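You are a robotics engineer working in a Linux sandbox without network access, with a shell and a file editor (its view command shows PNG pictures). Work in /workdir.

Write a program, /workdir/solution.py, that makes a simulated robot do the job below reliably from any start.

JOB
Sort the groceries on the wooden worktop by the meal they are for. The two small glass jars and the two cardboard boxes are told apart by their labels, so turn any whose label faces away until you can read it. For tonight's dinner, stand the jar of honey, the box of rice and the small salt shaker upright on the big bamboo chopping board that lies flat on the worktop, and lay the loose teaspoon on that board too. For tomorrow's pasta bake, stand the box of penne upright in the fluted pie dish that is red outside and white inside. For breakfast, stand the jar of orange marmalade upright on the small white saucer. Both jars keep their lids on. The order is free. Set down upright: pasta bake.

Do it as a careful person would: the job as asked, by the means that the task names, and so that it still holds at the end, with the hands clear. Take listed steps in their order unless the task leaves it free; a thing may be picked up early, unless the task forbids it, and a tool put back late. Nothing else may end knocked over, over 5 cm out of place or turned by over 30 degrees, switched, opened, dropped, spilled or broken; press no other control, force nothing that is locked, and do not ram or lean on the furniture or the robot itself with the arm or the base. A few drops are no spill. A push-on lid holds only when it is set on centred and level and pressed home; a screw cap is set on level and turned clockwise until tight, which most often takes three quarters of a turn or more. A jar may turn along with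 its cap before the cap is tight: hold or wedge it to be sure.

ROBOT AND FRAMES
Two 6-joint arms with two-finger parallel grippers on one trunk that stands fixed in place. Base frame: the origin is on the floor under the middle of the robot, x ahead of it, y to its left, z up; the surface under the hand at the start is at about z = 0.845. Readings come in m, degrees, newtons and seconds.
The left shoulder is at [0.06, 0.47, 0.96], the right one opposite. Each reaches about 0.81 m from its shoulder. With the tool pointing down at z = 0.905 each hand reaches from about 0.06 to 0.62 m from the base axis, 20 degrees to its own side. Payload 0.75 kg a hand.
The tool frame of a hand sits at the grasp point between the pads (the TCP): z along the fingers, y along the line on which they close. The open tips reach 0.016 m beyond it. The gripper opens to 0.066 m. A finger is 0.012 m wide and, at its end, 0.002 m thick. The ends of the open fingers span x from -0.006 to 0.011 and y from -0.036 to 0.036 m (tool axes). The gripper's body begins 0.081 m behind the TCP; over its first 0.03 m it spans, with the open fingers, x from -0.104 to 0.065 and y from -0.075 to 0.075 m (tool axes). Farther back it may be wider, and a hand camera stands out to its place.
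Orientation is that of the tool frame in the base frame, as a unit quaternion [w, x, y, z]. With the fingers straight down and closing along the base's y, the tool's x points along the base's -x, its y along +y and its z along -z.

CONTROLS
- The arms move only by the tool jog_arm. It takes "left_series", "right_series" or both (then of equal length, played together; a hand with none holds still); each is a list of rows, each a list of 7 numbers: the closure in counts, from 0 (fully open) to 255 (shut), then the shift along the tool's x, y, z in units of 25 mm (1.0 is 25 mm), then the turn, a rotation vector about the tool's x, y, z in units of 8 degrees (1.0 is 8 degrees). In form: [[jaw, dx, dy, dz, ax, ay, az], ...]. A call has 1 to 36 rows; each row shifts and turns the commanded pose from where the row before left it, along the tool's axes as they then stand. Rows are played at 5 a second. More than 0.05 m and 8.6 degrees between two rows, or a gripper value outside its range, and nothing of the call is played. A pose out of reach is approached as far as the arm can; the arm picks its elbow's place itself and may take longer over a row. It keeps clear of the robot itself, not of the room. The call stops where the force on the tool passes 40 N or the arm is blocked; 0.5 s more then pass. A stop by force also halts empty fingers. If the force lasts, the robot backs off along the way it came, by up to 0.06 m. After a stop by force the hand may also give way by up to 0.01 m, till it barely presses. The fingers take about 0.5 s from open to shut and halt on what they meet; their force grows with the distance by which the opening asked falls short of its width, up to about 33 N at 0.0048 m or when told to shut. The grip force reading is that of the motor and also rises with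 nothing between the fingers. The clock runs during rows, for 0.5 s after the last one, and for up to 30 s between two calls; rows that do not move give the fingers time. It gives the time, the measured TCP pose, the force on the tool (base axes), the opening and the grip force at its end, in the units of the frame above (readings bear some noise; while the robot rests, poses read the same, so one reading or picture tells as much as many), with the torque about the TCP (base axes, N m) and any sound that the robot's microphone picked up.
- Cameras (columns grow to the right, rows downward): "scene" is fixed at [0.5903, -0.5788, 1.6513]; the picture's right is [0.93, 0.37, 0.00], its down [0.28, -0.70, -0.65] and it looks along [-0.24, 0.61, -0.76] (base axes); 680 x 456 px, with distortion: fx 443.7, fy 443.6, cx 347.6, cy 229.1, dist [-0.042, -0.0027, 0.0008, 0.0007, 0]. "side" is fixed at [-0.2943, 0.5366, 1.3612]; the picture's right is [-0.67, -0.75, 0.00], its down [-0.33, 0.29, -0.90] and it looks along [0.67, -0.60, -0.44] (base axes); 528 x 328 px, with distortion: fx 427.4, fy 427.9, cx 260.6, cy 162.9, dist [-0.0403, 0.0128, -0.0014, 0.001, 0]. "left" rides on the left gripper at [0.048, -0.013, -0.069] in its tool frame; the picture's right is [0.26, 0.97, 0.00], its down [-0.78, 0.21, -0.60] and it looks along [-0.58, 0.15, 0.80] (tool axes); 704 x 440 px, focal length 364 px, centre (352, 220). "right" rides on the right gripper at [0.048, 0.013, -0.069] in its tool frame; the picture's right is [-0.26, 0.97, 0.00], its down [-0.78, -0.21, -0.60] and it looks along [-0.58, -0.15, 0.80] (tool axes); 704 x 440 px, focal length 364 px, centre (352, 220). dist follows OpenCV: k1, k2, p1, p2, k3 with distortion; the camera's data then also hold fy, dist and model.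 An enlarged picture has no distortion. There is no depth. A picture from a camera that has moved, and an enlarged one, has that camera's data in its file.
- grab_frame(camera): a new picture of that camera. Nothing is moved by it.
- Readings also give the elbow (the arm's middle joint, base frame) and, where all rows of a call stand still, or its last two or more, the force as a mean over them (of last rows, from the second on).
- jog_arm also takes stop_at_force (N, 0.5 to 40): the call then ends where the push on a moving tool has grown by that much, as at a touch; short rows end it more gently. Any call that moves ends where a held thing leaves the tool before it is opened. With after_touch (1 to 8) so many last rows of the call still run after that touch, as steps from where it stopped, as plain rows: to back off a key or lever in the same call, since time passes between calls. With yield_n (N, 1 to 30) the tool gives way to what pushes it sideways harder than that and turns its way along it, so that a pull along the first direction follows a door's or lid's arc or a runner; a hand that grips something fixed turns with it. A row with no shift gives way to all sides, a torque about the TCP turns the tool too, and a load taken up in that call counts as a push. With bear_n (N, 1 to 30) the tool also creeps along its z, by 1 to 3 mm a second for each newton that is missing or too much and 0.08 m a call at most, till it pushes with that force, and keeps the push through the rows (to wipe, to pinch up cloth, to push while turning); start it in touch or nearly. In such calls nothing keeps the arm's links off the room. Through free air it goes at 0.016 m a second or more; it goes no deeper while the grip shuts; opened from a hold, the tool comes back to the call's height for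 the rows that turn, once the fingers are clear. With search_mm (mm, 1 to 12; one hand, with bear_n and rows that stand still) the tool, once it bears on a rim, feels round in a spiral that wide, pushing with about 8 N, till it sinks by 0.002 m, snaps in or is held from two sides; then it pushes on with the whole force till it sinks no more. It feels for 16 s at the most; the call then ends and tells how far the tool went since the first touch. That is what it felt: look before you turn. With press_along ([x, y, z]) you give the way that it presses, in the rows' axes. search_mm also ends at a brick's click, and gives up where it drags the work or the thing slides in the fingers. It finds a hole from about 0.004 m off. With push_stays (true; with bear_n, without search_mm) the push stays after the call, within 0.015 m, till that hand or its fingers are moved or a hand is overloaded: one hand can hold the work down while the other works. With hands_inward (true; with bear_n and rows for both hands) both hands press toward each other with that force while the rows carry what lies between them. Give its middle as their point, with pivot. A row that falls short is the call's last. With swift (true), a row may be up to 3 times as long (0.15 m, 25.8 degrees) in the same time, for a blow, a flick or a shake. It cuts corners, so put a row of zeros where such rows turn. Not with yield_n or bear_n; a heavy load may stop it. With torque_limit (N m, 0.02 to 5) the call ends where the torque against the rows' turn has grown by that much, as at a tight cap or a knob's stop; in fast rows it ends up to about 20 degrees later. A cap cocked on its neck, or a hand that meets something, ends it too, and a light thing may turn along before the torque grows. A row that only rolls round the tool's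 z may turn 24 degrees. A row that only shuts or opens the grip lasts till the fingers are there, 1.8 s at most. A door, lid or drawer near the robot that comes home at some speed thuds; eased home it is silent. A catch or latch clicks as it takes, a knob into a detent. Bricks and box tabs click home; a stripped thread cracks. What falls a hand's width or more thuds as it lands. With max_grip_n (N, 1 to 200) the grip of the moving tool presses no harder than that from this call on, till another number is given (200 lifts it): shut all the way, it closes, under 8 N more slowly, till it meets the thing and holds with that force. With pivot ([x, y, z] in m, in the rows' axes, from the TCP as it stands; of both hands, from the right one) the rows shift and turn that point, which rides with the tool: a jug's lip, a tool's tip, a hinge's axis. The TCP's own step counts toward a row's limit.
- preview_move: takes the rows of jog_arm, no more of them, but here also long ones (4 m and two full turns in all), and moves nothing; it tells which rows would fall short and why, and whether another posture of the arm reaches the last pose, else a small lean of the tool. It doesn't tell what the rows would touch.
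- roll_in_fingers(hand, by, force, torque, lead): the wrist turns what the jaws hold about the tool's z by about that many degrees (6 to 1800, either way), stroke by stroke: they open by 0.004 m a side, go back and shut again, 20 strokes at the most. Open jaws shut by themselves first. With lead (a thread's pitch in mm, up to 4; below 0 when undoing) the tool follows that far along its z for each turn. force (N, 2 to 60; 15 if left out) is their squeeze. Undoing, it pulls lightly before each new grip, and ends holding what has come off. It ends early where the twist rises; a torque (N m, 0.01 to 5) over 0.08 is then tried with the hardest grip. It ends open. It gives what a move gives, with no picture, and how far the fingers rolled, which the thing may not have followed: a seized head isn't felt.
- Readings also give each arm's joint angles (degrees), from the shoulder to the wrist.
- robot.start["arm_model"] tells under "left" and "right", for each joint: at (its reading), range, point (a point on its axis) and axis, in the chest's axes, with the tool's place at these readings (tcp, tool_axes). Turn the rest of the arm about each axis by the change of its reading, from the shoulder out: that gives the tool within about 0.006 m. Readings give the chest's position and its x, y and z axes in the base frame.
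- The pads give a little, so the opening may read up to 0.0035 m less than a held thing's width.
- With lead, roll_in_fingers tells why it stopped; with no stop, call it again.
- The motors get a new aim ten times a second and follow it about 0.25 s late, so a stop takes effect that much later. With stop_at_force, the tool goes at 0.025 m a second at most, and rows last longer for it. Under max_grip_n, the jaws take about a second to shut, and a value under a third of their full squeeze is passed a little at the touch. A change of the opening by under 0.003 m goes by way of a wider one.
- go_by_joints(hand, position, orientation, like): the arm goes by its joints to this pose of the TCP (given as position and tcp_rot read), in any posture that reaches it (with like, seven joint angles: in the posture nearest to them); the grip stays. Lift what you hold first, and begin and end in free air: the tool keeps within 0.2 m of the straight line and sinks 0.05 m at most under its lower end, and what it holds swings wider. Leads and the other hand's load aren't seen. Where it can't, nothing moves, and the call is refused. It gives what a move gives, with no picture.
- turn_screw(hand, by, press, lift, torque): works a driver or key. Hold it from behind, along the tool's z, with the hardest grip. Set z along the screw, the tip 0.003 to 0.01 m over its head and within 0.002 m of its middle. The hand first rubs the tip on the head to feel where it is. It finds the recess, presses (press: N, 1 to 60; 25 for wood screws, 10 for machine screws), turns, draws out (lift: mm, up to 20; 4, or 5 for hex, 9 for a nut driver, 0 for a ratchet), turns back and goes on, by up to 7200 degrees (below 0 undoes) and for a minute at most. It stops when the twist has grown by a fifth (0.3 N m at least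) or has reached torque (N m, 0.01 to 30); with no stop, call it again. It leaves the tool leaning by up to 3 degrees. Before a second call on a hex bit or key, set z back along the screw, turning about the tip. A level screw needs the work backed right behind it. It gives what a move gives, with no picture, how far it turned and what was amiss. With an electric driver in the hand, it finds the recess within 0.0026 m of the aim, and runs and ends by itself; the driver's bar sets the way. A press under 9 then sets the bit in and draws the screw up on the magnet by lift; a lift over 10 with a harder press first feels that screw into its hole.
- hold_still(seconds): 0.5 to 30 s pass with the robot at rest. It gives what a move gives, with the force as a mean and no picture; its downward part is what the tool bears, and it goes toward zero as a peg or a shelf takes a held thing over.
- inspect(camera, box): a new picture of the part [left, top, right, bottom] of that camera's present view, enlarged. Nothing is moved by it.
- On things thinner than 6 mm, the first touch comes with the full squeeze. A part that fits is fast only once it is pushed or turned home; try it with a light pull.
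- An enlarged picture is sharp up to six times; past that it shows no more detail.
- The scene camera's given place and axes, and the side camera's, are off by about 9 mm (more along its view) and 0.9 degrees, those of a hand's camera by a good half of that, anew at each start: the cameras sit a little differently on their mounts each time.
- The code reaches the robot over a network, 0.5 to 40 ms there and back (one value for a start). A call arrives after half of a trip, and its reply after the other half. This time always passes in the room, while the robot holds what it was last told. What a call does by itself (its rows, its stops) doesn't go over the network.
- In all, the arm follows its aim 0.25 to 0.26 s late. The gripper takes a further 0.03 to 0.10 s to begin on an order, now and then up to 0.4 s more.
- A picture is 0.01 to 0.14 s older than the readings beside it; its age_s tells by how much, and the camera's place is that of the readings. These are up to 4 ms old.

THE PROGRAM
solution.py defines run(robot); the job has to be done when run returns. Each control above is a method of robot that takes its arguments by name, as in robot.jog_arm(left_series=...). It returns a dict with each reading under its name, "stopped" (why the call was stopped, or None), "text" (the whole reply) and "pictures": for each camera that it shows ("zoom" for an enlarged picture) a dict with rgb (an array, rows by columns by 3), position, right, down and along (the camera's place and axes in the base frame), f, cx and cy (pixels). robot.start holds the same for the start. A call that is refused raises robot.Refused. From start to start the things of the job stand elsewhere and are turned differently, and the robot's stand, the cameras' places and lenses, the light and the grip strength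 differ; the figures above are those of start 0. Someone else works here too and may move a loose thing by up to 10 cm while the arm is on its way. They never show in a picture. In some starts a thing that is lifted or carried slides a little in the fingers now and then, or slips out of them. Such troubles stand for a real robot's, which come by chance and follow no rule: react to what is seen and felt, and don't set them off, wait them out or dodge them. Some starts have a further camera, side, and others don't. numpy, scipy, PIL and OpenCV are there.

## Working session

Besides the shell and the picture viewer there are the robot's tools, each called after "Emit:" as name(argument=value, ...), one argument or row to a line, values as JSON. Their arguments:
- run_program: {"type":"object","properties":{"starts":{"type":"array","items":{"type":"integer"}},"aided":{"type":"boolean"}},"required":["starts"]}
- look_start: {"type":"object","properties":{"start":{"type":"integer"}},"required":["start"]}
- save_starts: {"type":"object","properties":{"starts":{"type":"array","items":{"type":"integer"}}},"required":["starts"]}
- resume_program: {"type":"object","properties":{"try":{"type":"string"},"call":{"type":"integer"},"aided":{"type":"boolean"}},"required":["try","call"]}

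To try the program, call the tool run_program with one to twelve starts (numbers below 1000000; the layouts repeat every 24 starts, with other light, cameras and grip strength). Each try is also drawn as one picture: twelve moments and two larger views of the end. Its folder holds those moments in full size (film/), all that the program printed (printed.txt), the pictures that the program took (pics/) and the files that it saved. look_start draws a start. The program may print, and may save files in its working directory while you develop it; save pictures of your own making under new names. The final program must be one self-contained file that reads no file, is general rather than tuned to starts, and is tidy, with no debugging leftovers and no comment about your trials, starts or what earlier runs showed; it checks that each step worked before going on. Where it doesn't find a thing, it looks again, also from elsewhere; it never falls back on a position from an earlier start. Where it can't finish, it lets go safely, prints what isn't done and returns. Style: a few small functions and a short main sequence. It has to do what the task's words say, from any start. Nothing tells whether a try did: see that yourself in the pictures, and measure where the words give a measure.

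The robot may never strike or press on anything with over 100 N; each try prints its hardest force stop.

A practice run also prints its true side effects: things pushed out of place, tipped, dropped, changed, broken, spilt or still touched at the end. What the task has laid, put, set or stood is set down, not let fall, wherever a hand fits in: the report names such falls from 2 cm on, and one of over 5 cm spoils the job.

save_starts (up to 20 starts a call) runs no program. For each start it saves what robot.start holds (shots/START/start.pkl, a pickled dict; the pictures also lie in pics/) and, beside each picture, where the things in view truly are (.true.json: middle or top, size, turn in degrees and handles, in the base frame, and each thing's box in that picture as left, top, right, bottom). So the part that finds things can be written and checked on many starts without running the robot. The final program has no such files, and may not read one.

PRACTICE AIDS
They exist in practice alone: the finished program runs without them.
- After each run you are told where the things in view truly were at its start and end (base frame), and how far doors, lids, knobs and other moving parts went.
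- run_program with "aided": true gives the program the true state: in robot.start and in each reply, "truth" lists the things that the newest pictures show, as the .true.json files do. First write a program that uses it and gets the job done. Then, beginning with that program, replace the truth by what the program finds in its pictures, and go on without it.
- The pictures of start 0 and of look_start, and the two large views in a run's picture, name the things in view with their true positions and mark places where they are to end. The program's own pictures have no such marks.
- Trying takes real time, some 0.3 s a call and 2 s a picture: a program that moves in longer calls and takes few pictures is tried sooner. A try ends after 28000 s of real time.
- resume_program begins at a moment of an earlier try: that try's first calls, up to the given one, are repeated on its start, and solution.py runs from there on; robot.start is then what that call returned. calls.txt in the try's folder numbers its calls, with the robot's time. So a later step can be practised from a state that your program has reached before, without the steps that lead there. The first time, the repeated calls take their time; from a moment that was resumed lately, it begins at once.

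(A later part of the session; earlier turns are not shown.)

```bash
cd /workdir && cat src/d_job.py
```

```text
# ---------------------------------------------------------------- looking

class Worktop:
    """Both arms, and what their cameras have found."""

    def __init__(self, robot):
        self.arms = {name: Arm(robot, name) for name in SIDE}
        self.anchors, self.latest, self.things, self.wariness = [], {}, {}, 0.55
        self.unread, self.set_down = {kind.name for kind in KINDS if kind.ink}, set()

    def calibrate(self):
        views = []
        for arm in self.arms.values():
            arm.set_exposure()
            shots = []
            for lookout in LOW_LOOKOUTS + LOOKOUTS:
                arm.swing(posture(arm.name, *lookout))
                shots.append((arm.picture(), arm.joints))
            arm.eye = eye_from_fingers([shot[0] for shot in shots[len(LOW_LOOKOUTS):]], arm.eye)
            views += [View(arm, *shot) for shot in shots]
            self.latest[arm] = views[-1]
        self.settle(views, JOINT_OFFSET, 0.12)
        self.anchors, self.things = views, find(views, {})
        self.read_labels(views, list(self.things))

    def settle(self, views, offset, gate):
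        """Place the views by the grain, and keep each arm's joint errors for its next moves."""
        same_arm = [[one.arm is other.arm for other in views] for one in views]
        spread = np.kron(same_arm, np.diag(offset**2)) + np.diag(np.tile(JOINT_PLAY**2, len(views)))
        register(views, self.anchors, spread, gate)
        for arm in {view.arm for view in views}:
            arm.errors = np.mean([view.errors for view in views if view.arm is arm], 0)

    def look(self, arm, lookout=None):
        if lookout:
            arm.swing(posture(arm.name, *lookout))
        self.latest[arm] = view = View(arm, arm.picture(), arm.joints)
        self.settle([view], JOINT_PLAY / 2, 0.025)
        return view

    def survey(self):
        """Check that all things are where expected; if not, look from more and more places."""
        views = [self.look(arm) for arm in self.arms.values()]
        found = track(views, self.things)
        for lookouts in (LOOKOUTS[1:5:2], LOW_LOOKOUTS[::2] + LOOKOUTS[::2]):
            if len(found) < len(KINDS):
                for arm in self.arms.values():
                    views += [self.look(arm, lookout) for lookout in lookouts]
                    self.look(arm, REST)
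                found = find(views, self.things)
        self.things = found

    def disturbed(self, busy_arm, *ignored):
        """Whether the idle hand sees that a thing was moved; each alarm makes it less ready to."""
        before, = (view for arm, view in self.latest.items() if arm is not busy_arm)
        mask, = masked([before], ignored)
        now = before.arm.picture()["rgb"]
        moved = any(likeness(before.rgb, now, mask * silhouette(thing, before)) < self.wariness
                    for thing in self.things.values())
        self.wariness -= 0.1 * moved
        return moved

    def read_labels(self, views, names):
        """Read the labels that face the robot, and name the things by them."""
        for name in (name for name in names if name in self.unread and name in self.things):
            thing = self.things[name]
            if not faces_away(thing):
                says = read_label(thing, views, open_sight(views, thing, self.others(thing)))
                if says:
                    self.unread.discard(says)
                    self.rename(name, says)

    def rename(self, name, says):
        sources = {says: name, name: says}
        seen = {kind: self.things.get(sources.get(kind.name, kind.name)) for kind in KINDS}
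        self.things = {kind.name: replace(kind, pos=thing.pos, yaw=thing.yaw)
                       for kind, thing in seen.items() if thing}

    def others(self, thing):
        return [other for other in self.things.values() if other.name != thing.name]


def faces_away(thing):
    """The boxes are printed on both sides, so only a jar's label can."""
    return thing.form == "jar" and abs(wrap(thing.yaw - toward_robot(thing))) > 60


def read_closely(top, name):
    """Hold a camera in front of a label and read it."""
    thing = top.things[name]
    heading = toward_robot(thing)
    if thing.form == "box":
        heading += wrap(thing.yaw + 90 - heading, 180)
    pos = np.r_[thing.pos[:2], TABLE + 0.29] + 0.19 * spin(2, heading)[:, 0]
    arm = top.arms["left" if pos[1] > 0 else "right"]
    joints = inverse(arm.name, pos, tool_axes(heading, 0))
    if not reachable(joints):
        raise Setback("no camera gets in front of its label")
    arm.swing(joints)
    views = [top.look(arm)]
    arm.swing(posture(arm.name, *REST))
    top.things[name] = thing = fit(thing, views)
    if thing.form == "jar":
        thing.yaw = label_direction(thing, views, open_sight(views, thing, top.others(thing)))
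    unread = len(top.unread)
    if thing.match > 0.25:
        top.read_labels(views, [name])
    if len(top.unread) == unread:
        raise Setback("its label could not be read")


# ---------------------------------------------------------------- handling

def withdraw(arm):
    for _ in range(3):
        path = way_up(arm.name, arm.joints + arm.errors)
        if len(path) < 2 or arm.follow(path, relax=False):
            break
    arm.swing(posture(arm.name, *REST))
    arm.grip(OPENING)


def line_up(top, hold):
    """Hover over a thing and correct the hand's place by close looks. Returns the new hold."""
    arm, expected = top.arms[hold.hand], hold.thing
    path = way_up(arm.name, hold.joints(hold.start, hold.grip.hover))[::-1]
    arm.swing(path[0])
    arm.grip(hold.grip.opening)
    if not arm.follow(path):
        raise Setback("the way down was blocked")
    leeway = np.clip((hold.grip.opening - hold.grip.width[1]) / 3, 0.0008, 0.003)
    for reach in (0.012, 0.005, 0.005, 0.005):
        thing = fit(hold.thing, [top.look(arm)], reach=reach)
        if thing.match < 0.17 or np.linalg.norm(thing.pos - expected.pos) > 0.015:
            raise Setback("it is not where it was seen")
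        hold = replace(hold, thing=thing, heading=hold.heading + thing.yaw - hold.thing.yaw)
        pos, rot = hold.pose(hold.start, hold.grip.hover)
        if (abs((arm.pose()[0] - pos) @ rot) < [0.003, leeway, 0.004]).all():
            break
        arm.move(pos, rot)
    return hold


def holding(arm, hold):
    return arm.jaw == SHUT and hold.grip.width[0] < arm.width < hold.grip.width[1]


def grasp(arm, hold):
    arm.follow(hold.joints(hold.start, np.linspace(hold.grip.hover, 0, 9)[:, None]), learn=0)
    if np.linalg.norm(arm.pose()[0] - hold.pose(hold.start)[0]) > 0.005:
        raise Setback("the fingers did not get down beside it")
    arm.grip(0)
    if not holding(arm, hold):
        raise Setback("the fingers did not close on it")
    arm.load = hold.grip.mass


def carry(arm, hold, stations):
    """Carry a thing on along the stations, a little higher after each stop. False if blocked."""
    for rise in (0, 0.012, 0.024):
        path = hold.joints(stations, rise)
        reached = np.linalg.norm(path[:-1] - arm.joints - arm.errors, axis=1).argmin()
        arrived = arm.follow(path[reached:], relax=False)
        if not holding(arm, hold):
            raise Setback("it slipped out of the fingers")
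        if arrived:
            return True
    return False


def lower(arm, hold):
    """Lower a held thing in short steps till the hand stops sinking or presses on it."""
    pos, rot = arm.pose()
    heights = [pos[2]]
    for depth in np.arange(0, 0.25, 0.002):
        arm.follow(inverse(arm.name, pos - np.outer([depth, depth + 0.002], UP), rot), False, 0)
        heights.append(arm.pose()[0][2])
        rests = len(heights) > 3 and heights[-4] - heights[-1] < 0.0015
        if rests or arm.force[2] > 22 or not holding(arm, hold):
            return


def let_go(arm, hold):
    """Set down what the hand bears, open it and take it away."""
    if arm.load and holding(arm, hold):
        lower(arm, hold)
    arm.load, arm.drift = 0.0, np.zeros(6)
    arm.move(*arm.pose())
    arm.grip(hold.grip.opening)
    pos, rot = arm.pose()
    path = inverse(arm.name, *straight((pos, rot), (pos + hold.grip.hover * UP, rot), 0.008, 5))
    if reachable(path[1:]).any():
        arm.follow(path[:1 + reachable(path[1:]).sum()], relax=False)
    withdraw(arm)


def sunk(top, hold, station):
    """How far a held thing hangs below its station, as it may have slid down in the fingers."""
    seen = fit(hold.put(station), [top.look(top.arms[hold.hand])], reach=0.012, free_height=True)
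    return np.clip(station[2] - seen.pos[2] - 0.002, 0, 0.02) * RISE


def transfer(top, hold, goal):
    """Take a thing to the goal, or back again if its way or its place has changed."""
    arm, name = top.arms[hold.hand], hold.thing.name
    top.set_down.discard(name)
    try:
        hold = line_up(top, hold)
        _, corners = route(hold, goal, top.others(hold.thing))
        if corners is None or top.disturbed(arm):
            raise Setback("its way is not as planned")
        grasp(arm, hold)
        if not carry(arm, hold, legs([hold.start, *corners[:2]], 0.007)):
            raise Setback("it could not be lifted")
        across = corners[1:4] + sunk(top, hold, corners[1])
        arrived = carry(arm, hold, legs([corners[1], *across]))
        if not arrived or top.disturbed(arm, hold.thing, hold.put(corners[3])):
            carry(arm, hold, legs(across[::-1]))
            raise Setback("its way or its place is not as planned")
        nearly_down = corners[4] + 0.012 * RISE + sunk(top, hold, across[-1])
        carry(arm, hold, legs([across[-1], nearly_down], 0.004))
    finally:
        let_go(arm, hold)
    top.things[name] = hold.put(goal)
    top.set_down.add(name)


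# ---------------------------------------------------------------- the job

ATTEMPTS = 8


def is_done(top, name):
    thing, base = top.things.get(name), top.things.get(PLACES[name])
    if not thing or not base or name in top.unread or name not in top.set_down:
        return False
    margin = -base.beyond_rim(thing.placed(thing.hull())).max()
    return thing.form != "fallen" and margin > (0.025 if base.round else 0.002)


def undone(top):
    return [name for name in PLACES if not is_done(top, name)]


def step(top, names):
    """Read one label or move one thing. Returns its name, or None if nothing can be done."""
    legible = [name for name in names if name in top.unread and not faces_away(top.things[name])]
    hold, goal = (None, None) if legible else next_move(top.things, names, top.unread)
    name = legible[0] if legible else hold and hold.thing.name
    try:
        if legible:
            read_closely(top, name)
        elif hold:
            transfer(top, hold, goal)
    except Setback as setback:
        print(f"{name}: {setback}")
        del top.things[name]
    return name


def run(robot):
    top, attempts = Worktop(robot), Counter()
    for arm in top.arms.values():
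        withdraw(arm)
    top.calibrate()
    while undone(top) and attempts[None] < 3:
        names = [name for name in undone(top)
                 if attempts[name] < ATTEMPTS and {name, PLACES[name]} <= top.things.keys()]
        attempts[step(top, names)] += 1
        top.survey()
    left = [f"{name} on the {PLACES[name]}" for name in undone(top)]
    print("Not done: " + ", ".join(left) if left else "All sorted.")
```

```bash
cd /workdir && cat dev/x_fall.py dev/trace.py dev/wrap.py dev/sum.py; ls runs/020_start18 runs/020_start18/film; cat runs/020_start18/printed.txt | head -60
```

```text
def run(robot):
    """practice: lay the shaker on its side by hand, then stand it up again"""
    top = Worktop(robot)
    for arm in top.arms.values(): withdraw(arm)
    top.calibrate(); rng=np.random.default_rng(int(abs(top.things['salt'].pos[1])*1e5))
    def state(w): T=robot.truth['salt shaker']; print(w,'seen',top.things.get('salt') and top.things['salt'].form,'tilt',T['tilt'],T['centre'])
    def lay(pitch):
        def goals(h,t): s,c=halfway(h,t); return s+[0,0,0,0,pitch],c+rng.uniform(0,5,len(c))+(pitch==0)*abs(wrap(s[:,3]+h.thing.yaw-h.heading-want))/3
        c,h,g=plan(top.things['salt'],goals,top.things)
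        try: transfer(top,h,g)
        except Setback as e: print(e)
        top.survey(); state('laid')
    for i in range(2):
        want=rng.uniform(-120,30); lay(-90)
        if i and 'salt' in top.things: lay(0)
        for k in range(4):
            if 'salt' not in top.things or top.things['salt'].form!='fallen': break
            step(top,['salt']); top.survey(); state('step')
        if 'salt' not in top.things or top.things['salt'].form=='fallen': break


# ---- development tracing
_T=open('trace.txt','w',buffering=1); _L=[None]
_N={'penne':'pasta box','rice':'fragrant rice box','marmalade':'orange marmalade jar','honey':'honey jar','pie dish':'pie dish','saucer':'saucer','salt':'salt shaker','board':'bamboo chopping board','teaspoon':'teaspoon'}
def _p(*a): print('[%d p%d]'%(len(_L[0].log)-1,sum(n in('grab_frame','inspect') for n,k,r in _L[0].log)),*a,file=_T)
def _err(t):
    q=_L[0].truth.get(_N[t.name])
    return '%s %.2f '%('FALLEN' if t.form=='fallen' else t.name[:5],t.match)+('e(%.0f,%.0f)'%tuple((t.pos[:2]-q['centre'][:2])*1e3) if q else '(%.0f,%.0f)'%tuple(t.pos[:2]*1e3))
def _after(owner,name,show):
    f=owner[name] if isinstance(owner,dict) else getattr(owner,name)
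    def g(*a,**k):
        r=f(*a,**k); show(r,*a,**k); return r
    owner.__setitem__(name,g) if isinstance(owner,dict) else setattr(owner,name,g)
_after(Arm,'__init__',lambda r,s,robot,n:_L.__setitem__(0,robot))
_after(globals(),'find',lambda r,v,*a:_p('FIND',len(v),' | '.join(map(_err,r.values())),'MISSING',[k.name for k in KINDS if k.name not in r]))
_after(globals(),'fit',lambda r,t,v,*a,**k:len(v)==1 and _p('  fit',_err(r),'shift',((r.pos-t.pos)*1e3).round(1),'%.1f'%(r.yaw-t.yaw),'errs',v[0].errors.round(2)))
_after(globals(),'plan',lambda r,t,*a:_p('PLAN',t.name,'%.1f'%r[0],r[1] and (r[1].hand,r[1].lean,round(r[1].heading)),r[2]))
def _sf(r,s,path,*a,**k):
    p,R=forward(s.name,path[-1]); _p('    follow',len(path),'' if r else 'HALT','at',p.round(3),'off',((s.pose()[0]-p)*1e3).round(1),'dq',(s.joints+s.errors-path[-1]).round(1),'F',s.force.round(0),'w %.1f'%(s.width*1e3))
_after(Arm,'follow',_sf)
_after(Arm,'grip',lambda r,s,j,**k:_p('    grip',j,'w %.1f'%(s.width*1e3),s.pose()[0].round(4)))
_after(globals(),'track',lambda r,v,*a:_p('TRACK',len(v),' | '.join(map(_err,r.values())),'MISSING',[k.name for k in KINDS if k.name not in r]))
_after(globals(),'label_direction',lambda r,t,v,m:_p('LABELDIR',t.name,len(v),r,'true',_L[0].truth and (_L[0].truth[_N[t.name]]['yaw']-90)%360))
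_after(globals(),'paint',lambda r,s,n,c,*a:len(s)<70 and _p('  paint',c,'%.0f %.2f'%(r[0].sum(),r[1].sum()/(r[0].sum()+10))))
_after(globals(),'read_label',lambda r,t,v,m:_p('LABEL',t.name,'says',r))
_after(Setback,'__init__',lambda r,s,m:_p('SETBACK',m))
_after(Arm,'finish',lambda r,s,reply,aim:_L[0].log[-1][2].update(dev=dict(hand=s.name,aim=inverse(s.name,*s.aim),q=s.joints,lead=s.lead,load=s.load,errors=s.errors,drift=s.drift)))
_after(Worktop,'look',lambda v,s,*a:_L[0].log[-1][2].update(dev=dict(hand=v.arm.name,q=v.joints,errors=v.errors,eye=v.arm.eye,width=v.width,things={n:(t.pos,t.yaw) for n,t in s.things.items()})))
_LK=[]
_after(globals(),'likeness',lambda r,*a:_LK.append(r))
def _sd(r,s,*a):
    _p('DISTURBED' if r else 'calm',' '.join('%s %.2f'%(t[:5],v) for t,v in zip(s.things,_LK))); _LK.clear()
_after(Worktop,'disturbed',_sd)
_after(globals(),'sunk',lambda r,top,h,st:_p('  SUNK %.0f'%(r[2]*1e3),_L[0].truth and [_L[0].truth[_N[h.thing.name]].get(k) for k in ('tilt','foot_top_z')],'%.3f'%st[2]))
_after(Arm,'set_exposure',lambda r,s:_p('GAIN %.2f'%s.gain))


# ---- development wrapper
import pickle as _pickle, time as _time, traceback as _tb
np.set_printoptions(suppress=True, linewidth=200, precision=4)
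class _Logger:
    def __init__(s, robot): s._r=robot; s.start=robot.start; s.Refused=robot.Refused; s.log=[('start',{},robot.start)]; s.truth={t['name']:t for t in robot.start.get('truth',[])}
    def __getattr__(s, n):
        def f(**k):
            try: r=getattr(s._r,n)(**k)
            except s.Refused as e: s.log.append((n,k,str(e))); raise
            q=dict(r); q['pictures']={c:{**p,'rgb':None} for c,p in r.get('pictures',{}).items()}
            s.log.append((n,k,q)); s.last=r
            if r.get('truth'): s.truth={**s.truth,**{t['name']:t for t in r['truth']}}
            ex={a:r[a] for a in r if a not in s.start and 'mean' not in a and 'allow' not in a and a not in('taken','truth','stops so far') and 'times' not in a}
            if r['stopped'] or ex: _p('   STOP', n, r['stopped'] or ex)
            return r
        return f
_run=run
def run(robot):
    L=_Logger(robot); t=_time.time()
    try: _run(L)
    except Exception: print(_tb.format_exc())
    _pickle.dump(L.log,open('log.pkl','wb')); print('real s %.0f cpu %.0f'%(_time.time()-t,_time.process_time()))
"""short digest of runs: setbacks, stops, disturbed, big sunk, missing, low likeness"""
import sys,re
for run in sys.argv[1:]:
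    o=[]; lo=1
    for l in open(run+'/trace.txt'):
        l=re.sub(' +',' ',l.strip())
        if 'SETBACK' in l or 'DISTURBED' in l or 'STOP' in l or 'HALT' in l: o.append(l[:130])
        elif 'SUNK' in l and int(l.split('SUNK ')[1].split()[0])>5: o.append(l)
        elif ('TRACK' in l or 'FIND' in l) and not l.endswith('[]') and 'TRACK 18' not in l: o.append(' '.join(l.split()[:4])+l.split('MISSING')[1])
        elif 'calm' in l: lo=min([lo]+[float(x) for x in re.findall(r'\d\.\d\d',l)])
    print('==',run,'lowest calm',lo,*o,sep='\n  ' if o else ' ')
runs/020_start18:
calls.txt
film
film.png
log.pkl
pics
printed.txt
solution.py
trace.txt

runs/020_start18/film:
00_0s.png
01_23s.png
02_52s.png
03_88s.png
04_112s.png
05_145s.png
06_172s.png
07_217s.png
08_275s.png
09_343s.png
10_428s.png
11_516s.png
laid seen fallen tilt 93 [0.297, 0.158, 0.864]
step seen shaker tilt 0 [0.365, 0.141, 0.889]
laid seen fallen tilt 93 [0.291, 0.14, 0.864]
laid seen fallen tilt 93 [0.373, 0.179, 0.863]
step seen fallen tilt 93 [0.332, 0.115, 0.863]
step seen fallen tilt 93 [0.398, 0.047, 0.863]
step seen shaker tilt 0 [0.336, 0.142, 0.889]
real s 571 cpu 66
```

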